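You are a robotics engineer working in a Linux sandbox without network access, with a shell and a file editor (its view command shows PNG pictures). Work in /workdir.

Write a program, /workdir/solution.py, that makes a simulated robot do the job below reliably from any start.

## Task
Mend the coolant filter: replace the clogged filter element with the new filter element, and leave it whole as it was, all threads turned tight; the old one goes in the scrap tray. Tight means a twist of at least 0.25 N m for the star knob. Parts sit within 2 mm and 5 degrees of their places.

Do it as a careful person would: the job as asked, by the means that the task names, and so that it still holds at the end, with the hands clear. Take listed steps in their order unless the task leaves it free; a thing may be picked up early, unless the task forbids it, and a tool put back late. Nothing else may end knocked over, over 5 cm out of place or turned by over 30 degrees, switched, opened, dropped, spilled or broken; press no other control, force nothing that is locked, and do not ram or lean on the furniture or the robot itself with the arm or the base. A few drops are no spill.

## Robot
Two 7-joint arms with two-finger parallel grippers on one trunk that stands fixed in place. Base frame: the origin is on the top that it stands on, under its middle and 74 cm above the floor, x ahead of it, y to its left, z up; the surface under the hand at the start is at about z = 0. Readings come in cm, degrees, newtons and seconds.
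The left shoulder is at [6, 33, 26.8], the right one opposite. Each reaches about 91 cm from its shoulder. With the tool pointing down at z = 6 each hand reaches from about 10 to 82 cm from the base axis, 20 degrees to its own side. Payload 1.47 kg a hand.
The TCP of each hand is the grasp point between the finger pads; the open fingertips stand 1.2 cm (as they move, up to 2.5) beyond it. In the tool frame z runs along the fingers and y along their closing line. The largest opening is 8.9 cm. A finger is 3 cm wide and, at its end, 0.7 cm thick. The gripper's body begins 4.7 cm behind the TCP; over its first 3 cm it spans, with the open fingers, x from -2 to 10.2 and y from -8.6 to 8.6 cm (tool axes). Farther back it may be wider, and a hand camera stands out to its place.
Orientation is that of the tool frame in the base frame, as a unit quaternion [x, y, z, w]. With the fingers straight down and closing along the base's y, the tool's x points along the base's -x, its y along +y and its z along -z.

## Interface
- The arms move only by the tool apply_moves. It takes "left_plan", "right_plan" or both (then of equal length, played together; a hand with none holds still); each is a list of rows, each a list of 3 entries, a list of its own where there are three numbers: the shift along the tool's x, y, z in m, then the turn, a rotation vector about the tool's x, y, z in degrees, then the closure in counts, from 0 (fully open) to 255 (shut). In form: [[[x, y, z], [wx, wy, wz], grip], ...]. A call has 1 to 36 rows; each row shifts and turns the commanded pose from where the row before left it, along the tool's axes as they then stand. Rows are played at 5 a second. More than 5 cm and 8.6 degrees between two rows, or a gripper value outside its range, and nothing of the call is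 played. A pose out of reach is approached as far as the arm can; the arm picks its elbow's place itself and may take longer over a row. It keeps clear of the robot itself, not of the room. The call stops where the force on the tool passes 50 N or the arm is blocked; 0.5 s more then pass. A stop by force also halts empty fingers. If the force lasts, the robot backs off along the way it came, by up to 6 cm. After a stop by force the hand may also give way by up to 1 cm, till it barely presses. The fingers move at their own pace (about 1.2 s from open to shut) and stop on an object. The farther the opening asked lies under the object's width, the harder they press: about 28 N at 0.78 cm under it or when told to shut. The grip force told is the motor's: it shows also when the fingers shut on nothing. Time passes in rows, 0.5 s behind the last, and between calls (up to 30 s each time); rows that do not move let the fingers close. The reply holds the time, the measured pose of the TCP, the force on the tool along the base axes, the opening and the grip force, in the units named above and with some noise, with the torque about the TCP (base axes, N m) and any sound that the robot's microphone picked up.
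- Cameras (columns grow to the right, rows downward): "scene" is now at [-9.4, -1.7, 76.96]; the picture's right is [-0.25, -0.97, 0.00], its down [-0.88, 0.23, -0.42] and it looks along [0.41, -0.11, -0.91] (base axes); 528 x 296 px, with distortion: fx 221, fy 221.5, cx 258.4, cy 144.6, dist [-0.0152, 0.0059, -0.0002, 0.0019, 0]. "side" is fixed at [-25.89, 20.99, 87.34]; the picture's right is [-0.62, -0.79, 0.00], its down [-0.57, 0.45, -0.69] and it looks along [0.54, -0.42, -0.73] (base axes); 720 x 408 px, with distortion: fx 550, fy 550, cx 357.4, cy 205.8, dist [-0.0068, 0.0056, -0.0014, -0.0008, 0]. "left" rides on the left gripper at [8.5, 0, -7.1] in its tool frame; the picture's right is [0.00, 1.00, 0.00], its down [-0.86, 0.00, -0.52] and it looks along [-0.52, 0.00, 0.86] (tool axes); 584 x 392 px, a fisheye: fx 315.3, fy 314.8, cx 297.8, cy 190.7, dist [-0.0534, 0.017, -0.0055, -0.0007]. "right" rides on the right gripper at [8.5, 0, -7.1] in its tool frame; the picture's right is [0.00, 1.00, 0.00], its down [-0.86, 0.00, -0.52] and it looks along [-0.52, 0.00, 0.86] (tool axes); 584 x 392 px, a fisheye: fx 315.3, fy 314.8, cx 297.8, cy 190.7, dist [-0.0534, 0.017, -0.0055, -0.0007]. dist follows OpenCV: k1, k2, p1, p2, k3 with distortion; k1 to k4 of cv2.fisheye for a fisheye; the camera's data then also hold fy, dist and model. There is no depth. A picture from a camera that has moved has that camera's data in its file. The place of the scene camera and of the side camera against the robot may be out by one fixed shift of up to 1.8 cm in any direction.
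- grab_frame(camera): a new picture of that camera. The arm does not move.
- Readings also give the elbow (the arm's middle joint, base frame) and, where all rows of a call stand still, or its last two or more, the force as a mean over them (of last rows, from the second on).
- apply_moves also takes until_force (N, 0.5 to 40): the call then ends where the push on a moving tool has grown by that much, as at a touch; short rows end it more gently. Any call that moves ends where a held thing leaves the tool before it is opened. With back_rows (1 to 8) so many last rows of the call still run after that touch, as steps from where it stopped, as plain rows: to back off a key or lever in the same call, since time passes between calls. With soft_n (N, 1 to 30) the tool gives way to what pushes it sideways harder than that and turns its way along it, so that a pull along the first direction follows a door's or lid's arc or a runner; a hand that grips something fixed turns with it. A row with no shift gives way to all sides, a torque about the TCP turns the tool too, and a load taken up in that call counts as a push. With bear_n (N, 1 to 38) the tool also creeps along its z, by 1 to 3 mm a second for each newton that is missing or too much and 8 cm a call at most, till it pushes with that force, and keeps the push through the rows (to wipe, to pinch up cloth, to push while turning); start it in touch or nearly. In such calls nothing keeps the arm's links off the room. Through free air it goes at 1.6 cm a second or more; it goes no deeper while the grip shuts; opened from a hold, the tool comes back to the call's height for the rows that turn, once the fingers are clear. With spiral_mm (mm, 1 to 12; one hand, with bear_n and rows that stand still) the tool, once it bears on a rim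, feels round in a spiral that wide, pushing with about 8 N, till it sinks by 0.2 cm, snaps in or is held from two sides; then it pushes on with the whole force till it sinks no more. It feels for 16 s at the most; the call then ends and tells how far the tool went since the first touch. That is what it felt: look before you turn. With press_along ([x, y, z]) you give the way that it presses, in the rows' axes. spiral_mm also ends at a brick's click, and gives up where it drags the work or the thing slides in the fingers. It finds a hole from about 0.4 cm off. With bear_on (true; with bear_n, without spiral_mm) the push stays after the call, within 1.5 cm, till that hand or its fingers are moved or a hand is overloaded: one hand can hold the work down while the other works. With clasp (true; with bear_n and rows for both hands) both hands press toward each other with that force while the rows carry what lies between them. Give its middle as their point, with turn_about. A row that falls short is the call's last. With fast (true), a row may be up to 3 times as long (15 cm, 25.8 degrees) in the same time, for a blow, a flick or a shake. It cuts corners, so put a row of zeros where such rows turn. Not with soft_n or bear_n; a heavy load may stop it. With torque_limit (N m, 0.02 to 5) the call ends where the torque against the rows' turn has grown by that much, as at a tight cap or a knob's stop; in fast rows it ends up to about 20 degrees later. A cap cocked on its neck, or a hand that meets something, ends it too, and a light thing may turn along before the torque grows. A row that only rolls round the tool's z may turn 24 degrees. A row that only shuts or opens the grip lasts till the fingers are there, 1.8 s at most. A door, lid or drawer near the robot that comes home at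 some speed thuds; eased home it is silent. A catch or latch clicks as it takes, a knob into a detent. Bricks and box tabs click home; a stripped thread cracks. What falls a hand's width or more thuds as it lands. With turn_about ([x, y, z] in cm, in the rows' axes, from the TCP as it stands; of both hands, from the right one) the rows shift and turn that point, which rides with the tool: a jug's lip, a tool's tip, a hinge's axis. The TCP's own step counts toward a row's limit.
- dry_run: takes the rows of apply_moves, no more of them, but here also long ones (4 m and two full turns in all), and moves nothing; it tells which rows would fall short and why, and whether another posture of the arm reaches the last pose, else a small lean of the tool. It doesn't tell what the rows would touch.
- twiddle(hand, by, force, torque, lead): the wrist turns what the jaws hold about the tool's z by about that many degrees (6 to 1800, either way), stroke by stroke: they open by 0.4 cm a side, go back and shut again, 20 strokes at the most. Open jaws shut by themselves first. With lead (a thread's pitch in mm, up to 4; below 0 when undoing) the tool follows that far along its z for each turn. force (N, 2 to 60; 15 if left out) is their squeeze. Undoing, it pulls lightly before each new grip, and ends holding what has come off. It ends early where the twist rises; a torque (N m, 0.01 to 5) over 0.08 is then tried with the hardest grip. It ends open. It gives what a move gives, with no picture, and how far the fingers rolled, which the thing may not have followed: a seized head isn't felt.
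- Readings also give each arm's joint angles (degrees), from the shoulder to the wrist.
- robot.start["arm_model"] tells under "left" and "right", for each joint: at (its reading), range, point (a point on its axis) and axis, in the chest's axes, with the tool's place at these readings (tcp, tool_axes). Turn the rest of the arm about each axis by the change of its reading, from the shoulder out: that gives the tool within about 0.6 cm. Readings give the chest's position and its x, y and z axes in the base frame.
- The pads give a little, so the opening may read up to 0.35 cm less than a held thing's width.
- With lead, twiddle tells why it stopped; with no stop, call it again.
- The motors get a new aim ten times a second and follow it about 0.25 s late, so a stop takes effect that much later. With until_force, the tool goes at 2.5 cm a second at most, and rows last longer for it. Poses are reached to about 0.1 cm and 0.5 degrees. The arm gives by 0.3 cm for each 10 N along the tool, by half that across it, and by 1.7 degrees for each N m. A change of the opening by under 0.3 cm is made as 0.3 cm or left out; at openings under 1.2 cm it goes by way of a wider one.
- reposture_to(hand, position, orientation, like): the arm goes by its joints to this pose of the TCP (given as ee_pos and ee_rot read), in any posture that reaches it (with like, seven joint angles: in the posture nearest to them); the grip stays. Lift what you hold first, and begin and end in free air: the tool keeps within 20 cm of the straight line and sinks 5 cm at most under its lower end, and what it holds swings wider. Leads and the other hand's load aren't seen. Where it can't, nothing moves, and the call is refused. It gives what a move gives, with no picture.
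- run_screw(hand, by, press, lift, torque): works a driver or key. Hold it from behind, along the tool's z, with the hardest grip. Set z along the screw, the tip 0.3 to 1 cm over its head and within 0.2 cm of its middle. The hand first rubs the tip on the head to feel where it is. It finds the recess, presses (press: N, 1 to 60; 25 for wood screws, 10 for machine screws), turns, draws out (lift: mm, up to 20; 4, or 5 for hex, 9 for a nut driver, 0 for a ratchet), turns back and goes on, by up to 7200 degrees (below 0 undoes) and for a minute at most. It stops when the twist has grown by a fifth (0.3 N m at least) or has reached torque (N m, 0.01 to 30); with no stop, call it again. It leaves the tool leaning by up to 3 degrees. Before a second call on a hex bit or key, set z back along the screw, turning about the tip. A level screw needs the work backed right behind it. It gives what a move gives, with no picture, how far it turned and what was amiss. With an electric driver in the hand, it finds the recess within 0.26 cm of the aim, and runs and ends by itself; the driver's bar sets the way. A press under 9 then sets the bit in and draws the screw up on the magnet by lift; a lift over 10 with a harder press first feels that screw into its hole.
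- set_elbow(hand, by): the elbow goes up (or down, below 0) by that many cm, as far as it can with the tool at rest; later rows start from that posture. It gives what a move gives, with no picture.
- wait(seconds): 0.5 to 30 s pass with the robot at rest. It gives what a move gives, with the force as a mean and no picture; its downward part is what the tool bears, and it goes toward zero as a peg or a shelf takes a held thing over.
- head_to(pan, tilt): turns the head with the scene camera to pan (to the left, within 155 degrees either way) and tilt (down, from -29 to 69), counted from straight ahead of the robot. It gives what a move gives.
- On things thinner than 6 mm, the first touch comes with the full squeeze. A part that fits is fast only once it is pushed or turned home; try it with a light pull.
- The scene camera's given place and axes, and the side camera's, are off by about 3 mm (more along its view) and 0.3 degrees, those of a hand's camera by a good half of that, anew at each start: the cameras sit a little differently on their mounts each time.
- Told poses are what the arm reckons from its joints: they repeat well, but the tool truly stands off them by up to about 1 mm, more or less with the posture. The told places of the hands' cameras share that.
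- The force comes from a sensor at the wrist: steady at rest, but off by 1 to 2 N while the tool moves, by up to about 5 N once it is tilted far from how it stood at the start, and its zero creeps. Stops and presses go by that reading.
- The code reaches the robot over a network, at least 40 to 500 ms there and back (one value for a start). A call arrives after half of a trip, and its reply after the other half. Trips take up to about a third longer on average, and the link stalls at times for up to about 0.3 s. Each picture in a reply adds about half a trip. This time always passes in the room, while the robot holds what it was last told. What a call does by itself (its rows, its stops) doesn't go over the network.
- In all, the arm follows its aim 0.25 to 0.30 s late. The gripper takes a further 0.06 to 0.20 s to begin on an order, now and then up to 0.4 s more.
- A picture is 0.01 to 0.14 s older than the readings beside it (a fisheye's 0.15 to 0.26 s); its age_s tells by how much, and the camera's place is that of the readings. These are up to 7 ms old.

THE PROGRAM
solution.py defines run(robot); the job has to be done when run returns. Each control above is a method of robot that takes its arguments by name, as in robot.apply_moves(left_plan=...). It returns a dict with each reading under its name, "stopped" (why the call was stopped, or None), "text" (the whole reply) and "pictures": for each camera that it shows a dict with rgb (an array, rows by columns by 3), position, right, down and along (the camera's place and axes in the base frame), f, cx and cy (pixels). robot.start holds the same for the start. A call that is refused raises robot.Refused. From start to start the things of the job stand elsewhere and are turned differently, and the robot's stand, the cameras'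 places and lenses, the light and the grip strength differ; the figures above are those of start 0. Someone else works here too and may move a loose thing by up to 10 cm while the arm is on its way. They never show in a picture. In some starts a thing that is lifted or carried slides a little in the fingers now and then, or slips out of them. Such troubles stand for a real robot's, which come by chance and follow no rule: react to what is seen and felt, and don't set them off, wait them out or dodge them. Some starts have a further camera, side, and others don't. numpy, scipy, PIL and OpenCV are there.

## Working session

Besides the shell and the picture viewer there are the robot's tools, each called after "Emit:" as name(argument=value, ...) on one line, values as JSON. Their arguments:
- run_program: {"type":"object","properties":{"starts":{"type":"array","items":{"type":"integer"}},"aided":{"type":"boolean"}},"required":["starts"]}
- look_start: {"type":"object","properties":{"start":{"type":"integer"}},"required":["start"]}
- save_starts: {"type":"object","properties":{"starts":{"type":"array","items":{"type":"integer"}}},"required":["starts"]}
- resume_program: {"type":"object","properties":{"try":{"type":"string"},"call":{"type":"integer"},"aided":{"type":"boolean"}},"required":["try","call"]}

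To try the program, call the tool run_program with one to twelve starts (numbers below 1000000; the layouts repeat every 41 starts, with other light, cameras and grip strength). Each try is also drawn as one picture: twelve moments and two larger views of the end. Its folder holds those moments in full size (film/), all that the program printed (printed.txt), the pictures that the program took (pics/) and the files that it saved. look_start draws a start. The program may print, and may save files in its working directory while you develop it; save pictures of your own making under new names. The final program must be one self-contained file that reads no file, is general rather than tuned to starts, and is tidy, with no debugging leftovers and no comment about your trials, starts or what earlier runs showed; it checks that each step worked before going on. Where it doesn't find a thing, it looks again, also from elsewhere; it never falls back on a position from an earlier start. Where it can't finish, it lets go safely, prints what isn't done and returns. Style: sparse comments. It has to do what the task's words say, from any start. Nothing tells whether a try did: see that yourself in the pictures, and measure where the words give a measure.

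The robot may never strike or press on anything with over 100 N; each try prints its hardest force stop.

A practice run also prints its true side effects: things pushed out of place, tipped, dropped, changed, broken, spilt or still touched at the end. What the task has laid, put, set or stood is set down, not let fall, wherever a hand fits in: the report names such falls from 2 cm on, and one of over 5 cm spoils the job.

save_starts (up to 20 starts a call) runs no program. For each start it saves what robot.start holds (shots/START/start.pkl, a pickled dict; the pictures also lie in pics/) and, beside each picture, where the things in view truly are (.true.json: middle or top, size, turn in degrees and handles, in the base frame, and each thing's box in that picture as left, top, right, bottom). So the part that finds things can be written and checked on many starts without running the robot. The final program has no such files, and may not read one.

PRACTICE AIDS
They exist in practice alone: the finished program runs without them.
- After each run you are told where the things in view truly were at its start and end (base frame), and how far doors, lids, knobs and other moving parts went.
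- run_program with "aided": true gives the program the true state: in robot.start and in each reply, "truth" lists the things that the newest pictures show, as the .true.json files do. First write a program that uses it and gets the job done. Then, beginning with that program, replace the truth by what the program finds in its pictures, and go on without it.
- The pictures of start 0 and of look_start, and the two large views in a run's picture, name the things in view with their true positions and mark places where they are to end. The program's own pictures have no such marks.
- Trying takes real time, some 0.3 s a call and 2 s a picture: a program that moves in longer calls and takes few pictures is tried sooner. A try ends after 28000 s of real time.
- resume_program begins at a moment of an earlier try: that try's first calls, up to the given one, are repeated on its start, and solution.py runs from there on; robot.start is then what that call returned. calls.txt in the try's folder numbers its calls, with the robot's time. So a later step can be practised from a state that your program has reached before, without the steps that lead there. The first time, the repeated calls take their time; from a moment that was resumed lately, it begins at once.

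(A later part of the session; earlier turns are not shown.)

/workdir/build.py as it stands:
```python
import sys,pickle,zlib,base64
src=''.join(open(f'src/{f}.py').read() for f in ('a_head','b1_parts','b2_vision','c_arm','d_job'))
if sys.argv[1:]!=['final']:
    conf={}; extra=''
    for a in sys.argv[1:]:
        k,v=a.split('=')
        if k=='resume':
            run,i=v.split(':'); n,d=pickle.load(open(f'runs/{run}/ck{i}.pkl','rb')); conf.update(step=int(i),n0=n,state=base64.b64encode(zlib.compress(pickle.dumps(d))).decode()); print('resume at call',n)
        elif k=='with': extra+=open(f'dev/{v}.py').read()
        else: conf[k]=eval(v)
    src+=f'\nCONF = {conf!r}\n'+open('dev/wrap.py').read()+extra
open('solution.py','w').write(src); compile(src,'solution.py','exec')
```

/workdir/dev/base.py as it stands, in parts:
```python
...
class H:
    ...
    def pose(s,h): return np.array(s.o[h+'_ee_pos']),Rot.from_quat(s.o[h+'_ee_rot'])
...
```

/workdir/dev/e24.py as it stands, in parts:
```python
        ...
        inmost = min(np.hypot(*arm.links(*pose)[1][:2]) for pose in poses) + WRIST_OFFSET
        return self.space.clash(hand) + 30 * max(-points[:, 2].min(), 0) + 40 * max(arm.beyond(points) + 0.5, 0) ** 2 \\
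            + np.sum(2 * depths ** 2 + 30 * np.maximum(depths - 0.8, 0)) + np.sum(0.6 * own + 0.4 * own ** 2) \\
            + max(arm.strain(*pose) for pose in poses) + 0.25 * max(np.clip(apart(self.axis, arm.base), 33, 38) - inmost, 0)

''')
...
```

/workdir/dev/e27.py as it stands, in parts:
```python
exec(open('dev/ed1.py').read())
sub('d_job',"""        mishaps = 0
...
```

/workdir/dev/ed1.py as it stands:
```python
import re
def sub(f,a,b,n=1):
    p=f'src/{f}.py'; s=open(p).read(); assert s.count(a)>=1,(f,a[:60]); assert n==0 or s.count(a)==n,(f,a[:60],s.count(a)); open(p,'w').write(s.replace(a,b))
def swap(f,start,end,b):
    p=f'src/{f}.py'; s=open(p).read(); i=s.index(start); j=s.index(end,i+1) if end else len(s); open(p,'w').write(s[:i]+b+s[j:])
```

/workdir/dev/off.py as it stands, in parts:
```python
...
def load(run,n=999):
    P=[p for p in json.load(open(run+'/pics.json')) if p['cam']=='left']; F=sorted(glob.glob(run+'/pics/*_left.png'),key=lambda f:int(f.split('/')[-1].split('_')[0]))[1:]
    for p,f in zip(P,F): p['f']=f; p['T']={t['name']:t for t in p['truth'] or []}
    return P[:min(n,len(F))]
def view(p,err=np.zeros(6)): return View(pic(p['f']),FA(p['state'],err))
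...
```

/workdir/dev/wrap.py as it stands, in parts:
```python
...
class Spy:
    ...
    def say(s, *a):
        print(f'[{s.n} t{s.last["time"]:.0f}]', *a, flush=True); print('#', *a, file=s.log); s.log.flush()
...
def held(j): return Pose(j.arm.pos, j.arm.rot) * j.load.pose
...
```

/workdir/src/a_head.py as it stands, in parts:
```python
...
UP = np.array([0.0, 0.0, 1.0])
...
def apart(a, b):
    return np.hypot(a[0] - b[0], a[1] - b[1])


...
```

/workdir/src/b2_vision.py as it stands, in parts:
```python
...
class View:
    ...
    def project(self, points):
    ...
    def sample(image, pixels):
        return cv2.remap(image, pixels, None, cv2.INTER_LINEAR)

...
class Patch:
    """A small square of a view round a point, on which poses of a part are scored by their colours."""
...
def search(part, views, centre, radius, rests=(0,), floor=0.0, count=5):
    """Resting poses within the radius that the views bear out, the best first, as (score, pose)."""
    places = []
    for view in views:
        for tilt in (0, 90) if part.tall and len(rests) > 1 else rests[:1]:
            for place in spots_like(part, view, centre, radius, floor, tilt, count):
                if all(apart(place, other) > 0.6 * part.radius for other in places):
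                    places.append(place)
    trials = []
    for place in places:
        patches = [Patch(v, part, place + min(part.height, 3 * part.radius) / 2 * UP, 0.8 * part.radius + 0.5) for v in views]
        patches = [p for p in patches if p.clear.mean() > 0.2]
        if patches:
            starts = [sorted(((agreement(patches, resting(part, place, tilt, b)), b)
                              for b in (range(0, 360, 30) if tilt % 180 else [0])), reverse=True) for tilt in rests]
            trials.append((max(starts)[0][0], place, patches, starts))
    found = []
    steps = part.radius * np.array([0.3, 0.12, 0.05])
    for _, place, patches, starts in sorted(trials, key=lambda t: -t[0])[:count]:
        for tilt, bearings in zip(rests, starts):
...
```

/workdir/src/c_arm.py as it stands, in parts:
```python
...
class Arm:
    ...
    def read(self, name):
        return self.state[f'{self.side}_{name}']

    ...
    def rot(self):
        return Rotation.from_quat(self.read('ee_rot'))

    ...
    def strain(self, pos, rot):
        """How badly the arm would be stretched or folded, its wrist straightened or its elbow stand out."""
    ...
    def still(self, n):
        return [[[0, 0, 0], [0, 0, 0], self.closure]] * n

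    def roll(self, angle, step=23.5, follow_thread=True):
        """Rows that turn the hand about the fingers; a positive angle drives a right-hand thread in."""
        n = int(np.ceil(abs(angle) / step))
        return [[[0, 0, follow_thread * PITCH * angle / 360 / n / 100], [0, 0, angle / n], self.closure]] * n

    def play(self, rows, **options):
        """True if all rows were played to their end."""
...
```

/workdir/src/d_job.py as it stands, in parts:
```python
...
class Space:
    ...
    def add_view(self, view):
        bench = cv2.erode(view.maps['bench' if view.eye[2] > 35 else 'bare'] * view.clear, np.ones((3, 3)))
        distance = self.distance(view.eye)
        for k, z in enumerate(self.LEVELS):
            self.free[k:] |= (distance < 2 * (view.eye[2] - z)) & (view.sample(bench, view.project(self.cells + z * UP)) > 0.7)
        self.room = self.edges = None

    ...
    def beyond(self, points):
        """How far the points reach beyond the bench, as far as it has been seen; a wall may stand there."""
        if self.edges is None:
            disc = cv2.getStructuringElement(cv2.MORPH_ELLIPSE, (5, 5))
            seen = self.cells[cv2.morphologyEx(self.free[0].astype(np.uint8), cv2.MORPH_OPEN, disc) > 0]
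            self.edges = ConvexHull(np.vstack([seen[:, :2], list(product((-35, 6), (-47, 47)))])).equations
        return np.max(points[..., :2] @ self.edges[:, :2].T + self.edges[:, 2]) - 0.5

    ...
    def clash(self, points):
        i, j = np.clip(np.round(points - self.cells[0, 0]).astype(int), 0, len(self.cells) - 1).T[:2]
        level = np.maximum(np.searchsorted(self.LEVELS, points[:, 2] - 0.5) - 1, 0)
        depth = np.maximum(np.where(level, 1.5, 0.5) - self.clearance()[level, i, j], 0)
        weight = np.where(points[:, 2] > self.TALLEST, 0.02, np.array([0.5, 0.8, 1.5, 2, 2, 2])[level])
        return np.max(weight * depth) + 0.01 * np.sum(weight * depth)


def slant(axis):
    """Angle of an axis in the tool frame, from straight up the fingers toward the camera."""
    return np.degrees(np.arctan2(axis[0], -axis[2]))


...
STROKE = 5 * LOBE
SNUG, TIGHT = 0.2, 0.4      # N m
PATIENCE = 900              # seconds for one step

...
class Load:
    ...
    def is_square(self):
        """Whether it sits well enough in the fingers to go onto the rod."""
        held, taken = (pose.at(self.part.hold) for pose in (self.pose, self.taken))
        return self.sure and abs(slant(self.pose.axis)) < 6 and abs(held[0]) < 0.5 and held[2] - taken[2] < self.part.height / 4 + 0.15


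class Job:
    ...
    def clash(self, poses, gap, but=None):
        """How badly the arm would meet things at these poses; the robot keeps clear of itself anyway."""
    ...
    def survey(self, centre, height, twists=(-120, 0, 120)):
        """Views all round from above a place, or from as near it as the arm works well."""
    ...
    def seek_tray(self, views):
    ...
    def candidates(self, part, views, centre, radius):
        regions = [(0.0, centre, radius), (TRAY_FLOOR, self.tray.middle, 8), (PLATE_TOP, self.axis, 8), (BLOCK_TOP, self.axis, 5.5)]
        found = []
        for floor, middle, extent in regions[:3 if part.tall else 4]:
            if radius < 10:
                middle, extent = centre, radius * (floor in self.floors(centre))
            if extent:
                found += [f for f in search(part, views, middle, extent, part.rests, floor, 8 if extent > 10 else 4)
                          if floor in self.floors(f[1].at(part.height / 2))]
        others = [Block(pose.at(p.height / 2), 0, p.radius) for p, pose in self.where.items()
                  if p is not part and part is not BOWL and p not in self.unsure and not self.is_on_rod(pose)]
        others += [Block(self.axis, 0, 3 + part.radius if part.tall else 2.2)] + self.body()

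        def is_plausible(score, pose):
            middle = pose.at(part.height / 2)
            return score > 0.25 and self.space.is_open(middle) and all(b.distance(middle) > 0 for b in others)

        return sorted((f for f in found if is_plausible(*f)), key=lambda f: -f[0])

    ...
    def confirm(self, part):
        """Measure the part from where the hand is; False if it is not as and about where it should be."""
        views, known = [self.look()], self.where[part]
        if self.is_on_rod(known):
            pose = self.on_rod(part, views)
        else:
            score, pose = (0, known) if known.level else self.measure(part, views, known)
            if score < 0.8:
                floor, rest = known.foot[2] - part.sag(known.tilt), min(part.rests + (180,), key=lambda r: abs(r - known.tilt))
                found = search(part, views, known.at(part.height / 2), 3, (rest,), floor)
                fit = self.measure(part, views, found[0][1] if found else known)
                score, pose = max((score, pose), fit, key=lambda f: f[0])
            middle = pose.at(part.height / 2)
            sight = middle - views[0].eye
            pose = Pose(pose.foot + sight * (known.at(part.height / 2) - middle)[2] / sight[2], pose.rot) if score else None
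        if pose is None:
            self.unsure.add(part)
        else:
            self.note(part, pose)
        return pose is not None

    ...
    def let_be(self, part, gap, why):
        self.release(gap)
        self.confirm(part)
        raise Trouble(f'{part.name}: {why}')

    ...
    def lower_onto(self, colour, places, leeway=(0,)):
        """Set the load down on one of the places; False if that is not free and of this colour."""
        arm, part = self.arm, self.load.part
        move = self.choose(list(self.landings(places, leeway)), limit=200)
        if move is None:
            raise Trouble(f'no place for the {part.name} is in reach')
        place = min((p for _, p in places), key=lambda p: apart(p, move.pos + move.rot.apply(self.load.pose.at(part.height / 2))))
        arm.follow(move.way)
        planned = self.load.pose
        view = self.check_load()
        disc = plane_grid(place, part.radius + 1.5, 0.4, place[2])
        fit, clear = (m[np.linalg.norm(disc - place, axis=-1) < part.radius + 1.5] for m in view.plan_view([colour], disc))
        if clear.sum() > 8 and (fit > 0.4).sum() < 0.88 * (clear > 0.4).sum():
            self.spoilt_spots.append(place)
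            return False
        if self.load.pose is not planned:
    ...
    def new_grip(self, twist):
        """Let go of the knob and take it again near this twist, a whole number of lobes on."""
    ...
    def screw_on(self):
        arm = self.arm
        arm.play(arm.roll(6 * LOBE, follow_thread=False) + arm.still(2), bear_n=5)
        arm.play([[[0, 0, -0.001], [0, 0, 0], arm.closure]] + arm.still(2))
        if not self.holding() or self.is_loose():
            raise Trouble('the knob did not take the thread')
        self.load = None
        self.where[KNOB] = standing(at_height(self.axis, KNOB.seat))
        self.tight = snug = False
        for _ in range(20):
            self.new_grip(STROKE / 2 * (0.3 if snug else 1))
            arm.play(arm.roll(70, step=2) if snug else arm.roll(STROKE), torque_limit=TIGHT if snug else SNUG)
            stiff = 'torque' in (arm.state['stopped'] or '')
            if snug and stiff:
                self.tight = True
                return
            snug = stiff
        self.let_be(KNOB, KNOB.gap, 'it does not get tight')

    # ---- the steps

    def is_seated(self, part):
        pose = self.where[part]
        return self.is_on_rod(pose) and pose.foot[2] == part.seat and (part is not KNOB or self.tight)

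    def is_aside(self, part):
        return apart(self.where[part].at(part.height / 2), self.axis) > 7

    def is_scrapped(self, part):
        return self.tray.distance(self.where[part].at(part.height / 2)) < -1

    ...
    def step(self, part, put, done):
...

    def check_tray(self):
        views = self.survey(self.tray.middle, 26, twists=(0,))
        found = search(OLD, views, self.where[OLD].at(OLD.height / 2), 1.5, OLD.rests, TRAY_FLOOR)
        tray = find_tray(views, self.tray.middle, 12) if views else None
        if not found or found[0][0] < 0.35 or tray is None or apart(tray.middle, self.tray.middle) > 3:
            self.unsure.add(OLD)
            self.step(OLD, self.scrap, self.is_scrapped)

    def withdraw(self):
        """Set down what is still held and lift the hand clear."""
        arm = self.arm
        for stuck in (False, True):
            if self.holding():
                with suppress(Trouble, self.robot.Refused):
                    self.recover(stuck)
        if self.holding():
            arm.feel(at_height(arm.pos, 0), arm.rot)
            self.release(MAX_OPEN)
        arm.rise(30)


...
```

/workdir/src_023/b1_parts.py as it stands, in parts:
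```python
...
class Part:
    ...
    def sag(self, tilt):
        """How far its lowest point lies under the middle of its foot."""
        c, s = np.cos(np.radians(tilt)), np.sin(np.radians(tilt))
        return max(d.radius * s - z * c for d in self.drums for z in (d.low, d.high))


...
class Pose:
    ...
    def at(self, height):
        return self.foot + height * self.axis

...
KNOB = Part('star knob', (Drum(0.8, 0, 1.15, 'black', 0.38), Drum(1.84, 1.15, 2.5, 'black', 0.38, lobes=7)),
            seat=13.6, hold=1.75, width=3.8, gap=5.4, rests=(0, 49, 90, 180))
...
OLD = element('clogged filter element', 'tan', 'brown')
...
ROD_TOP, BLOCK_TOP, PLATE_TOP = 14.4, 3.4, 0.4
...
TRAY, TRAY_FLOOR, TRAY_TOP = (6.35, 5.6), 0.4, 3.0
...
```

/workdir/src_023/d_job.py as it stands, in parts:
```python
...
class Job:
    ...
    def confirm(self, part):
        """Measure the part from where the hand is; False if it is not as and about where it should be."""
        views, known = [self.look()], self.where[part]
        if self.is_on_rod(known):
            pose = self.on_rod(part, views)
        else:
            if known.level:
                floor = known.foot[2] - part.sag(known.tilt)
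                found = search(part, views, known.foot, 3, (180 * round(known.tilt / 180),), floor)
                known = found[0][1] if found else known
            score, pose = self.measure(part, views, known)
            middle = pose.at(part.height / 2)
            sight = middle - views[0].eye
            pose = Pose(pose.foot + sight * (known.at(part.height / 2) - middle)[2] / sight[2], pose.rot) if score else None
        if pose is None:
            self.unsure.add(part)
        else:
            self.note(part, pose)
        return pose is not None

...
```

```bash
cd /workdir; cp -r src src_025; cat > dev/e28.py <<'EOF'
exec(open('dev/ed1.py').read())
swap('d_job','    def check_tray(self):','    def withdraw','''    def check_tray(self):
        views = self.survey(self.tray.middle, 30)
        self.seek_tray(views)
        found = search(OLD, views, self.where[OLD].at(OLD.height / 2), 1.5, OLD.rests, TRAY_FLOOR)
        if not found or found[0][0] < 0.35 or not self.is_scrapped(OLD):
            self.unsure.add(OLD)
            self.step(OLD, self.scrap, self.is_scrapped)

''')
sub('d_job','SNUG, TIGHT = 0.2, 0.4      # N m','SNUG, TIGHT, FIRM = 0.2, 0.28, 0.4      # N m')
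sub('d_job','PATIENCE = 900              # seconds','PATIENCE = 900                          # seconds')
swap('d_job','        self.tight = snug = False','    # ---- the steps','''        self.tight = snug = False
        for _ in range(20):
            self.new_grip(STROKE / 2 * (0.3 if snug else 1))
            arm.play(arm.roll(70, step=2) if snug else arm.roll(STROKE), torque_limit=FIRM if snug else SNUG)
            stiff = 'torque' in (arm.state['stopped'] or '')
            if snug and stiff and self.is_tight():
                return
            snug = stiff
        self.let_be(KNOB, KNOB.gap, 'it does not get tight')

    def is_tight(self):
        """Bear on the knob a little further and read the twist that it stands."""
        arm = self.arm
        arm.play(arm.roll(3, step=1) + arm.still(3))
        self.tight = -arm.read('ft_torque')[2] > TIGHT
        return self.tight

''')
sub('b2_vision',"""        patches = [Patch(v, part, place + min(part.height, 3 * part.radius) / 2 * UP, 0.8 * part.radius + 0.5) for v in views]
""","""        middle = place + min(part.height, 3 * part.radius) / 2 * UP
        patches = [Patch(view, part, middle, 0.8 * part.radius + 0.5) for view in views]
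""")
sub('d_job',"""            self.free[k:] |= (distance < 2 * (view.eye[2] - z)) & (view.sample(bench, view.project(self.cells + z * UP)) > 0.7)
""","""            seen_through = view.sample(bench, view.project(self.cells + z * UP)) > 0.7
            self.free[k:] |= seen_through & (distance < 2 * (view.eye[2] - z))
""")
sub('d_job',"""        return self.sure and abs(slant(self.pose.axis)) < 6 and abs(held[0]) < 0.5 and held[2] - taken[2] < self.part.height / 4 + 0.15
""","""        deep_enough = held[2] - taken[2] < self.part.height / 4 + 0.15
        return self.sure and deep_enough and abs(slant(self.pose.axis)) < 6 and abs(held[0]) < 0.5
""")
sub('d_job',"""        return self.space.clash(hand) + 30 * max(-points[:, 2].min(), 0) + 40 * max(arm.beyond(points) + 0.5, 0) ** 2 \\
            + np.sum(2 * depths ** 2 + 30 * np.maximum(depths - 0.8, 0)) + np.sum(0.6 * own + 10 * np.maximum(own - 1.3, 0)) \\
            + max(arm.strain(*pose) for pose in poses) + 0.25 * max(np.clip(apart(self.axis, arm.base), 33, 38) - inmost, 0)
""","""        return sum((self.space.clash(hand),
                    30 * max(-points[:, 2].min(), 0),
                    40 * max(arm.beyond(points) + 0.5, 0) ** 2,
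                    np.sum(2 * depths ** 2 + 30 * np.maximum(depths - 0.8, 0)),
                    np.sum(0.6 * own + 10 * np.maximum(own - 1.3, 0)),
                    max(arm.strain(*pose) for pose in poses),
                    0.25 * max(np.clip(apart(self.axis, arm.base), 33, 38) - inmost, 0)))
""")
sub('d_job',"""        regions = [(0.0, centre, radius), (TRAY_FLOOR, self.tray.middle, 8), (PLATE_TOP, self.axis, 8), (BLOCK_TOP, self.axis, 5.5)]
""","""        regions = [(0.0, centre, radius), (TRAY_FLOOR, self.tray.middle, 8),
                   (PLATE_TOP, self.axis, 8), (BLOCK_TOP, self.axis, 5.5)]
""")
sub('d_job',"""                floor, rest = known.foot[2] - part.sag(known.tilt), min(part.rests + (180,), key=lambda r: abs(r - known.tilt))
""","""                floor = known.foot[2] - part.sag(known.tilt)
                rest = min(part.rests + (180,), key=lambda r: abs(r - known.tilt))
""")
sub('d_job',"""        place = min((p for _, p in places), key=lambda p: apart(p, move.pos + move.rot.apply(self.load.pose.at(part.height / 2))))
""","""        landed = move.pos + move.rot.apply(self.load.pose.at(part.height / 2))
        place = min((p for _, p in places), key=lambda p: apart(p, landed))
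""")
EOF
python3 dev/e28.py && awk 'length>120{print FILENAME": "FNR": "length}' src/*.py; python3 build.py cap=2700; timeout 500 python3 dev/sim.py 3 | tail -8
```

```text
src/d_job.py: 8: 123
src/d_job.py: 55: 121
src/d_job.py: 233: 122
src/d_job.py: 285: 124
src/d_job.py: 334: 124
src/d_job.py: 411: 124
src/d_job.py: 628: 123
src/d_job.py: 814: 123
28 bowl 180 [7. 0.] | GET 46 r47 t0 l-30 ; put 19 r53 t63 l60 ; GET 11 r55 t60 l-20 ; put 8 r53 t121 l60 ; GET 0 r52 t0 l0 | over -9 calls 47 5s
28 reta 128 [-6.  4.] | the element retainer is out of reach | over -99 calls 0 0s
28 elem 90 [-8. -0.] | GET 56 r39 t31 l-0 <[((1.2), 3)] sp1 st0> ; put 9 r52 t-91 l-0 ; GET 13 r52 t-90 l-20 <[((0.8), 12)] sp0 st0> ; put 10 r49 t136 l60 ; GET 1 r48 t-90 l-0 | over -4 calls 39 5s
28 knob 180 [ 7. -6.] | GET 48 r51 t45 l-15 ; put 21 r47 t62 l60 ; GET 9 r48 t60 l-32 ; put 12 r53 t121 l58 ; GET 0 r52 t0 l0 | over -3 calls 48 8s
28 coll 0 [ -2. -10.] | GET 7 r52 t120 l-15 ; put 6 r52 t-60 l-15 ; GET 0 r52 t0 l0 | over -7 calls 20 5s
28 bowl 90 [ 5. 13.] | GET 10 r35 t-1 l-20 ; put 8 r53 t121 l60 ; GET 0 r52 t0 l0 | over -2 calls 31 2s
28 reta 26 [-12. -22.] | GET 29 r60 t95 l-20 <[((1.0), 9), ((2.1), 35)] sp1 st0> ; put 8 r52 t-90 l-30 ; GET 6 r52 t-90 l-0 ; put 8 r48 t-74 l-26 ; GET 1 r48 t-90 l-0 | over -7 calls 37 5s
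28 elem 90 [18. -3.] | GET 10 r55 t-123 l-32 ; put 10 r49 t136 l58 ; GET 1 r48 t-90 l-0 | over -7 calls 30 3s
```

```bash
cd /workdir; cat > dev/tq.py <<'EOF'

def _is_tight(self):
    arm = self.arm; out = [arm.read('ft_torque')[2]]; tw = [round(arm.twist, 1)]
    for i in range(7):
        arm.play(arm.roll(1.5, step=1) + arm.still(3)); out.append(arm.read('ft_torque')[2]); tw.append(round(arm.twist, 1))
        if i > 2 and out[-1] > 0.5: break
    self.robot.say('TQ', out, [float(t) for t in tw])
    self.tight = True
    return True
Job.is_tight = _is_tight
EOF
sed -i "s/self.tight = -arm.read('ft_torque')\[2\] > TIGHT/self.tight = arm.read('ft_torque')[2] > TIGHT/" src/d_job.py; python3 build.py cap=2700 with=tq; grep -a "unscrew" runs/026_start138/log.txt | head -4 | cut -c1-200
```

```text
31 unscrew<take<one apply l  t 58.9 [24.51, -5.52, 16.81] F [-0.97, 1.07, 0.1] Tz 0.04 w 3.8 26.8 J [44, -4, 20, 132, 2, 52, 127] 
32 is_loose<unscrew<take<one apply l  t 60.7 [24.5, -5.52, 16.81] F [0.5, -1.9, -7.71] Tz 0.04 w 3.8 26.8 J [44, -4, 20, 132, 1, 52, 127] 
33 is_loose<unscrew<take<one apply l  t 61.8 [24.5, -5.53, 16.81] F [-1.8, 2.1, -2.6] Tz 0.02 w 3.8 26.9 J [44, -4, 20, 132, 1, 52, 127] 
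34 new_grip<unscrew<take<one apply l  t 65.9 [24.58, -5.51, 16.8] F [-0.2, 0.3, 0.0] Tz 0.0 w 5.4 0.0 J [50, -4, 14, 131, 1, 52, -130] 
```

Emit:
run_program(starts=[146,147,148,149,150,151,152,153,154,155,156,157], aided=true)

```text
start 146: the program ran to its end; ended at 562 s after 319 calls; force stops 0; side effects: none; picture: runs/027_start146/film.png
truly, at the start (base frame, cm): new filter element middle [7.7, -9.4, 3.2], turned -175.0 degrees; filter bowl middle [19.5, -0.5, 8.1], turned -90.0 degrees; sealing collar middle [19.5, -0.5, 13.2], turned -90.0 degrees; star knob middle [19.5, -0.5, 14.8], turned -90.0 degrees; filter scrap top [23.1, -18.3, 0.4], turned -79.0 degrees; leaflet middle [57.2, -18.7, 13.3], turned -93.0 degrees; white air tube middle [28.5, -42.3, 0.4]; white plug middle [42.9, -42.5, 0.6], turned -90.0 degrees; scrap tray middle [23.1, -18.3, 1.5], turned -79.0 degrees; red air tube middle [28.5, -47.8, 0.4]; red plug middle [42.9, -48.0, 0.6], turned -90.0 degrees
truly, at the end (base frame, cm): new filter element middle [19.5, -0.5, 7.3], turned -154.0 degrees; filter bowl middle [19.5, -0.5, 8.1], turned -90.0 degrees; sealing collar middle [19.6, -0.5, 13.2], turned -94.0 degrees; star knob middle [19.5, -0.5, 14.8], turned 36.0 degrees; clogged filter element middle [23.0, -18.4, 3.6], turned -94.0 degrees; filter scrap top [23.2, -18.5, 0.4], turned -79.0 degrees; scrap tray middle [23.2, -18.5, 1.5], turned -79.0 degrees; white air tube middle [28.5, -42.3, 0.4]; white plug middle [14.1, -42.5, 0.6], turned -90.0 degrees; leaflet middle [57.2, -18.7, 13.3], turned -93.0 degrees; red air tube middle [28.5, -47.8, 0.4]; red plug middle [14.1, -48.0, 0.6], turned -90.0 degrees; white plug middle [42.9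, -42.5, 0.6], turned -90.0 degrees
The filter has its new element, and the knob is tight.

start 147: the program ran to its end; ended at 938 s after 404 calls; force stops 0; side effects: none; picture: runs/027_start147/film.png
truly, at the start (base frame, cm): new filter element middle [16.9, -20.8, 3.2], turned 154.0 degrees; filter bowl middle [24.5, -5.5, 8.1], turned -90.0 degrees; sealing collar middle [24.5, -5.5, 13.2], turned -90.0 degrees; star knob middle [24.5, -5.5, 14.8], turned -90.0 degrees; filter scrap top [29.2, -21.6, 0.4], turned -88.0 degrees; leaflet middle [51.0, -1.7, 13.3], turned -102.0 degrees; white air tube middle [33.5, -47.3, 0.4]; red air tube middle [33.5, -52.8, 0.4]; white plug middle [47.9, -47.5, 0.6], turned -90.0 degrees; red plug middle [47.9, -53.0, 0.6], turned -90.0 degrees; yellow air tube middle [33.5, -58.3, 0.4]; scrap tray middle [29.2, -21.6, 1.5], turned -88.0 degrees; yellow plug middle [47.9, -58.5, 0.6], turned -90.0 degrees
truly, at the end (base frame, cm): new filter element middle [24.5, -5.5, 7.3], turned 148.0 degrees; filter bowl middle [24.5, -5.5, 8.1], turned -90.0 degrees; sealing collar middle [24.5, -5.5, 13.2], turned -93.0 degrees; star knob middle [24.5, -5.5, 14.8], turned 162.0 degrees; clogged filter element middle [29.7, -22.0, 3.6], turned -92.0 degrees; filter scrap top [29.8, -21.7, 0.4], turned -87.0 degrees; scrap tray middle [29.8, -21.7, 1.5], turned -87.0 degrees; leaflet middle [51.0, -1.7, 13.3], turned -102.0 degrees; white air tube middle [33.5, -47.3, 0.4]; white plug middle [19.1, -47.5, 0.6], turned -90.0 degrees
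Trying again: the left arm was stopped on its way
Trying again: the left arm was stopped on its way
The filter has its new element, and the knob is tight.

start 148: the program ran to its end; ended at 601 s after 325 calls; force stops 0; side effects: none; picture: runs/027_start148/film.png
truly, at the start (base frame, cm): new filter element middle [18.9, 5.5, 3.2], turned -6.0 degrees; filter bowl middle [14.1, -0.7, 8.1], turned -45.0 degrees; sealing collar middle [14.1, -0.7, 13.2], turned -45.0 degrees; star knob middle [14.1, -0.7, 14.8], turned -45.0 degrees; filter scrap top [20.7, -18.4, 0.4], turned -123.0 degrees; leaflet middle [53.8, 13.9, 13.3], turned -48.0 degrees; scrap tray middle [20.7, -18.4, 1.5], turned -123.0 degrees
truly, at the end (base frame, cm): new filter element middle [14.1, -0.7, 7.3], turned -17.0 degrees; filter bowl middle [14.1, -0.7, 8.1], turned -45.0 degrees; sealing collar middle [14.1, -0.7, 13.2], turned -58.0 degrees; star knob middle [14.1, -0.7, 14.8], turned 74.0 degrees; clogged filter element middle [20.7, -18.8, 3.6], turned -43.0 degrees; filter scrap top [20.8, -18.5, 0.4], turned -123.0 degrees; scrap tray middle [20.8, -18.5, 1.5], turned -123.0 degrees; white plug middle [40.0, -34.2, 0.6], turned -45.0 degrees; white air tube middle [50.1, -23.9, 0.4]; red plug middle [43.9, -38.1, 0.6], turned -45.0 degrees; red air tube middle [54.0, -27.8, 0.4]
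The filter has its new element, and the knob is tight.

start 149: the program ran to its end; ended at 525 s after 318 calls; force stops 0; side effects: none; picture: runs/027_start149/film.png
truly, at the start (base frame, cm): new filter element middle [3.2, -9.6, 3.2], turned 73.0 degrees; filter bowl middle [19.5, -0.5, 8.1], turned -90.0 degrees; sealing collar middle [19.5, -0.5, 13.2], turned -90.0 degrees; star knob middle [19.5, -0.5, 14.8], turned -90.0 degrees; filter scrap top [27.0, -15.6, 0.4], turned -76.0 degrees; leaflet middle [55.5, -16.3, 13.3], turned -88.0 degrees
truly, at the end (base frame, cm): new filter element middle [19.5, -0.5, 7.3], turned 84.0 degrees; filter bowl middle [19.5, -0.5, 8.1], turned -90.0 degrees; sealing collar middle [19.5, -0.5, 13.2], turned -95.0 degrees; star knob middle [19.5, -0.5, 14.8], turned 20.0 degrees; clogged filter element middle [27.0, -16.0, 3.6], turned -89.0 degrees; filter scrap top [27.0, -15.7, 0.4], turned -76.0 degrees; scrap tray middle [27.0, -15.7, 1.5], turned -76.0 degrees; leaflet middle [55.5, -16.3, 13.3], turned -88.0 degrees; white air tube middle [28.5, -42.3, 0.4]; white plug middle [14.1, -42.5, 0.6], turned -90.0 degrees; white plug middle [42.9, -42.5, 0.6], turned -90.0 degrees; red air tube middle [28.5, -47.8, 0.4]
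The filter has its new element, and the knob is tight.

start 150: the program ran to its end; ended at 571 s after 319 calls; force stops 0; side effects: none; picture: runs/027_start150/film.png
truly, at the start (base frame, cm): new filter element middle [11.1, -11.7, 3.2], turned -162.0 degrees; filter bowl middle [19.5, -0.5, 8.1], turned -90.0 degrees; sealing collar middle [19.5, -0.5, 13.2], turned -90.0 degrees; star knob middle [19.5, -0.5, 14.8], turned -90.0 degrees; filter scrap top [27.6, -17.4, 0.4], turned -100.0 degrees; scrap tray middle [27.6, -17.4, 1.5], turned -100.0 degrees; leaflet middle [51.0, -5.6, 13.3], turned -87.0 degrees; white plug middle [42.9, -42.5, 0.6], turned -90.0 degrees; white air tube middle [28.5, -42.3, 0.4]; red plug middle [42.9, -48.0, 0.6], turned -90.0 degrees; red air tube middle [28.5, -47.8, 0.4]; yellow plug middle [42.9, -53.5, 0.6], turned -90.0 degrees; white plug middle [14.1, -42.5, 0.6], turned -90.0 degrees; yellow air tube middle [28.5, -53.3, 0.4]; red plug middle [14.1, -48.0, 0.6], turned -90.0 degrees
truly, at the end (base frame, cm): new filter element middle [19.5, -0.6, 7.3], turned -145.0 degrees; filter bowl middle [19.5, -0.5, 8.1], turned -79.0 degrees; sealing collar middle [19.4, -0.5, 13.2], turned -95.0 degrees; star knob middle [19.5, -0.5, 14.8], turned 36.0 degrees; clogged filter element middle [27.9, -18.1, 3.6], turned -89.0 degrees; filter scrap top [27.7, -17.5, 0.4], turned -100.0 degrees; scrap tray middle [27.7, -17.5, 1.5], turned -100.0 degrees; leaflet middle [51.0, -5.6, 13.3], turned -87.0 degrees; white air tube middle [28.5, -42.3, 0.4]; white plug middle [14.1, -42.5, 0.6], turned -90.0 degrees; white plug middle [42.9, -42.5, 0.6], turned -90.0 degrees; red air tube middle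 [28.5, -47.8, 0.4]; red plug middle [14.1, -48.0, 0.6], turned -90.0 degrees; red plug middle [42.9, -48.0, 0.6], turned -90.0 degrees
The filter has its new element, and the knob is tight.

start 151: the program ran to its end; ended at 556 s after 325 calls; force stops 0; side effects: none; picture: runs/027_start151/film.png
truly, at the start (base frame, cm): new filter element middle [15.8, 2.4, 3.2], turned 171.0 degrees; filter bowl middle [24.5, -5.5, 8.1], turned -90.0 degrees; sealing collar middle [24.5, -5.5, 13.2], turned -90.0 degrees; star knob middle [24.5, -5.5, 14.8], turned -90.0 degrees; filter scrap top [33.2, -24.5, 0.4], turned -74.0 degrees; leaflet middle [55.3, -10.9, 13.3], turned -82.0 degrees; scrap tray middle [33.2, -24.5, 1.5], turned -74.0 degrees; white air tube middle [33.5, -47.3, 0.4]; white plug middle [47.9, -47.5, 0.6], turned -90.0 degrees; white plug middle [19.1, -47.5, 0.6], turned -90.0 degrees; red air tube middle [33.5, -52.8, 0.4]
truly, at the end (base frame, cm): new filter element middle [24.5, -5.5, 7.3], turned 178.0 degrees; filter bowl middle [24.5, -5.5, 8.1], turned -91.0 degrees; sealing collar middle [24.5, -5.5, 13.2], turned -91.0 degrees; star knob middle [24.5, -5.5, 14.8], turned 29.0 degrees; clogged filter element middle [33.5, -25.0, 3.6], turned -90.0 degrees; filter scrap top [33.2, -24.6, 0.4], turned -74.0 degrees; scrap tray middle [33.2, -24.6, 1.5], turned -74.0 degrees; leaflet middle [55.3, -10.9, 13.3], turned -82.0 degrees; white air tube middle [33.5, -47.3, 0.4]; white plug middle [19.1, -47.5, 0.6], turned -90.0 degrees
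The filter has its new element, and the knob is tight.

start 152: the program ran to its end; ended at 611 s after 344 calls; force stops 0; side effects: none; picture: runs/027_start152/film.png
truly, at the start (base frame, cm): new filter element middle [16.8, -11.1, 3.2], turned 10.0 degrees; filter bowl middle [29.5, -10.5, 8.1], turned -90.0 degrees; sealing collar middle [29.5, -10.5, 13.2], turned -90.0 degrees; star knob middle [29.5, -10.5, 14.8], turned -90.0 degrees; filter scrap top [23.4, -28.9, 0.4], turned -85.0 degrees; leaflet middle [60.3, -6.8, 13.3], turned -104.0 degrees; white air tube middle [38.5, -52.3, 0.4]; white plug middle [52.9, -52.5, 0.6], turned -90.0 degrees; red air tube middle [38.5, -57.8, 0.4]; red plug middle [52.9, -58.0, 0.6], turned -90.0 degrees; yellow air tube middle [38.5, -63.3, 0.4]; yellow plug middle [52.9, -63.5, 0.6], turned -90.0 degrees; white plug middle [24.1, -52.5, 0.6], turned -90.0 degrees; red plug middle [24.1, -58.0, 0.6], turned -90.0 degrees; scrap tray middle [23.4, -28.9, 1.5], turned -85.0 degrees; yellow plug middle [24.1, -63.5, 0.6], turned -90.0 degrees
truly, at the end (base frame, cm): new filter element middle [29.5, -10.5, 7.3], turned 24.0 degrees; filter bowl middle [29.5, -10.5, 8.1], turned -85.0 degrees; sealing collar middle [29.5, -10.5, 13.2], turned -88.0 degrees; star knob middle [29.5, -10.5, 14.8], turned 23.0 degrees; clogged filter element middle [23.5, -29.0, 3.6], turned -101.0 degrees; filter scrap top [23.5, -29.0, 0.4], turned -85.0 degrees; scrap tray middle [23.5, -29.0, 1.5], turned -85.0 degrees; leaflet middle [60.3, -6.8, 13.3], turned -104.0 degrees; white plug middle [24.1, -52.5, 0.6], turned -90.0 degrees
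The filter has its new element, and the knob is tight.

start 153: the program ran to its end; ended at 665 s after 368 calls; force stops 0; side effects: none; picture: runs/027_start153/film.png
truly, at the start (base frame, cm): new filter element middle [11.7, -6.4, 3.2], turned 150.0 degrees; filter bowl middle [24.5, -5.5, 8.1], turned -90.0 degrees; sealing collar middle [24.5, -5.5, 13.2], turned -90.0 degrees; star knob middle [24.5, -5.5, 14.8], turned -90.0 degrees; filter scrap top [22.8, -22.6, 0.4], turned -125.0 degrees; leaflet middle [50.9, -16.6, 13.3], turned -83.0 degrees; scrap tray middle [22.8, -22.6, 1.5], turned -125.0 degrees; white air tube middle [33.5, -47.3, 0.4]
truly, at the end (base frame, cm): new filter element middle [24.5, -5.5, 7.3], turned 168.0 degrees; filter bowl middle [24.5, -5.5, 8.1], turned -94.0 degrees; sealing collar middle [24.6, -5.5, 13.2], turned -91.0 degrees; star knob middle [24.5, -5.5, 14.8], turned 35.0 degrees; clogged filter element middle [22.9, -23.0, 3.6], turned -96.0 degrees; filter scrap top [22.8, -22.7, 0.4], turned -125.0 degrees; scrap tray middle [22.8, -22.7, 1.5], turned -125.0 degrees; leaflet middle [50.9, -16.6, 13.3], turned -83.0 degrees; white plug middle [19.1, -47.5, 0.6], turned -90.0 degrees; white air tube middle [33.5, -47.3, 0.4]; red plug middle [19.1, -53.0, 0.6], turned -90.0 degrees
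Trying again: the left arm was stopped on its way
Trying again: the filter bowl slipped out
The filter has its new element, and the knob is tight.

start 154: the program ran to its end; ended at 587 s after 357 calls; force stops 0; side effects: none; picture: runs/027_start154/film.png
truly, at the start (base frame, cm): new filter element middle [16.5, 30.1, 3.2], turned 157.0 degrees; filter bowl middle [29.5, 49.5, 8.1], turned -90.0 degrees; sealing collar middle [29.5, 49.5, 13.2], turned -90.0 degrees; star knob middle [29.5, 49.5, 14.8], turned -90.0 degrees; filter scrap top [30.4, 29.1, 0.4], turned -104.0 degrees
truly, at the end (base frame, cm): new filter element middle [29.5, 49.5, 7.3], turned -134.0 degrees; filter bowl middle [29.5, 49.5, 8.1], turned -91.0 degrees; sealing collar middle [29.6, 49.5, 13.2], turned -93.0 degrees; star knob middle [29.5, 49.5, 14.8], turned 33.0 degrees; clogged filter element middle [30.5, 28.5, 3.6], turned -137.0 degrees; filter scrap top [30.6, 29.1, 0.4], turned -104.0 degrees; scrap tray middle [30.6, 29.1, 1.5], turned -104.0 degrees; white air tube middle [38.5, 7.7, 0.4]; leaflet middle [56.8, 47.1, 13.3], turned -98.0 degrees; white plug middle [24.1, 7.5, 0.6], turned -90.0 degrees; red air tube middle [38.5, 2.2, 0.4]; white plug middle [52.9, 7.5, 0.6], turned -90.0 degrees; red plug middle [24.1, 2.0, 0.6], turned -90.0 degrees; yellow air tube middle [38.5, -3.3, 0.4]; red plug middle [52.9, 2.0, 0.6], turned -90.0 degrees; yellow plug middle [24.1, -3.5, 0.6], turned -90.0 degrees
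The filter has its new element, and the knob is tight.

start 155: the program ran to its end; ended at 657 s after 368 calls; force stops 0; side effects: none; picture: runs/027_start155/film.png
truly, at the start (base frame, cm): new filter element middle [9.6, -21.7, 3.2], turned 80.0 degrees; filter bowl middle [24.5, -5.5, 8.1], turned -90.0 degrees; sealing collar middle [24.5, -5.5, 13.2], turned -90.0 degrees; star knob middle [24.5, -5.5, 14.8], turned -90.0 degrees; filter scrap top [26.0, -24.0, 0.4], turned -91.0 degrees; leaflet middle [52.7, -2.9, 13.3], turned -79.0 degrees; white air tube middle [33.5, -47.3, 0.4]; red air tube middle [33.5, -52.8, 0.4]; white plug middle [47.9, -47.5, 0.6], turned -90.0 degrees; yellow air tube middle [33.5, -58.3, 0.4]; red plug middle [47.9, -53.0, 0.6], turned -90.0 degrees; white plug middle [19.1, -47.5, 0.6], turned -90.0 degrees; red plug middle [19.1, -53.0, 0.6], turned -90.0 degrees; yellow plug middle [47.9, -58.5, 0.6], turned -90.0 degrees; yellow plug middle [19.1, -58.5, 0.6], turned -90.0 degrees; scrap tray middle [26.0, -24.0, 1.5], turned -91.0 degrees
truly, at the end (base frame, cm): new filter element middle [24.5, -5.5, 7.3], turned 49.0 degrees; filter bowl middle [24.5, -5.5, 8.1], turned -90.0 degrees; sealing collar middle [24.5, -5.5, 13.2], turned -91.0 degrees; star knob middle [24.5, -5.5, 14.8], turned 35.0 degrees; clogged filter element middle [26.1, -24.5, 3.6], turned -96.0 degrees; filter scrap top [26.0, -24.2, 0.4], turned -91.0 degrees; scrap tray middle [26.0, -24.2, 1.5], turned -91.0 degrees; leaflet middle [52.7, -2.9, 13.3], turned -79.0 degrees; white plug middle [19.1, -47.5, 0.6], turned -90.0 degrees; white air tube middle [33.5, -47.3, 0.4]; red plug middle [19.1, -53.0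, 0.6], turned -90.0 degrees
The filter has its new element, and the knob is tight.

start 156: the program ran to its end; ended at 635 s after 320 calls; force stops 0; side effects: none; picture: runs/027_start156/film.png
truly, at the start (base frame, cm): new filter element middle [14.7, -14.9, 3.2], turned 103.0 degrees; filter bowl middle [19.5, -0.5, 8.1], turned -90.0 degrees; sealing collar middle [19.5, -0.5, 13.2], turned -90.0 degrees; star knob middle [19.5, -0.5, 14.8], turned -90.0 degrees; filter scrap top [29.8, -14.4, 0.4], turned -98.0 degrees; white air tube middle [28.5, -42.3, 0.4]; white plug middle [42.9, -42.5, 0.6], turned -90.0 degrees; leaflet middle [55.8, -14.0, 13.3], turned -85.0 degrees; red air tube middle [28.5, -47.8, 0.4]; red plug middle [42.9, -48.0, 0.6], turned -90.0 degrees; yellow air tube middle [28.5, -53.3, 0.4]; yellow plug middle [42.9, -53.5, 0.6], turned -90.0 degrees; white plug middle [14.1, -42.5, 0.6], turned -90.0 degrees; red plug middle [14.1, -48.0, 0.6], turned -90.0 degrees; scrap tray middle [29.8, -14.4, 1.5], turned -98.0 degrees
truly, at the end (base frame, cm): new filter element middle [19.5, -0.5, 7.3], turned 114.0 degrees; filter bowl middle [19.5, -0.5, 8.1], turned -90.0 degrees; sealing collar middle [19.5, -0.6, 13.2], turned -95.0 degrees; star knob middle [19.5, -0.5, 14.8], turned 35.0 degrees; clogged filter element middle [30.0, -14.5, 3.6], turned -85.0 degrees; filter scrap top [29.9, -14.5, 0.4], turned -98.0 degrees; scrap tray middle [29.9, -14.5, 1.5], turned -98.0 degrees; leaflet middle [55.8, -14.0, 13.3], turned -85.0 degrees; white air tube middle [28.5, -42.3, 0.4]; white plug middle [42.9, -42.5, 0.6], turned -90.0 degrees; white plug middle [14.1, -42.5, 0.6], turned -90.0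 degrees; red air tube middle [28.5, -47.8, 0.4]
The filter has its new element, and the knob is tight.

start 157: the program ran to its end; ended at 576 s after 320 calls; force stops 0; side effects: none; picture: runs/027_start157/film.png
truly, at the start (base frame, cm): new filter element middle [2.3, -15.9, 3.2], turned -153.0 degrees; filter bowl middle [19.5, -0.5, 8.1], turned -90.0 degrees; sealing collar middle [19.5, -0.5, 13.2], turned -90.0 degrees; star knob middle [19.5, -0.5, 14.8], turned -90.0 degrees; filter scrap top [22.7, -16.6, 0.4], turned -158.0 degrees; leaflet middle [55.6, -15.6, 13.3], turned -82.0 degrees; red plug middle [42.9, -48.0, 0.6], turned -90.0 degrees; red air tube middle [28.5, -47.8, 0.4]; white plug middle [42.9, -42.5, 0.6], turned -90.0 degrees; yellow plug middle [42.9, -53.5, 0.6], turned -90.0 degrees; yellow air tube middle [28.5, -53.3, 0.4]; white air tube middle [28.5, -42.3, 0.4]; scrap tray middle [22.7, -16.6, 1.5], turned -158.0 degrees
truly, at the end (base frame, cm): new filter element middle [19.5, -0.5, 7.3], turned -156.0 degrees; filter bowl middle [19.5, -0.5, 8.1], turned -91.0 degrees; sealing collar middle [19.6, -0.5, 13.2], turned -95.0 degrees; star knob middle [19.5, -0.5, 14.8], turned 32.0 degrees; clogged filter element middle [23.2, -17.0, 3.6], turned -93.0 degrees; filter scrap top [22.7, -16.7, 0.4], turned -158.0 degrees; scrap tray middle [22.7, -16.7, 1.5], turned -158.0 degrees; leaflet middle [55.6, -15.6, 13.3], turned -82.0 degrees; white air tube middle [28.5, -42.3, 0.4]; white plug middle [14.1, -42.5, 0.6], turned -90.0 degrees; red air tube middle [28.5, -47.8, 0.4]; white plug middle [42.9, -42.5, 0.6], turned -90.0 degrees; red plug middle [14.1, -48.0, 0.6], turned -90.0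 degrees
The filter has its new element, and the knob is tight.
```

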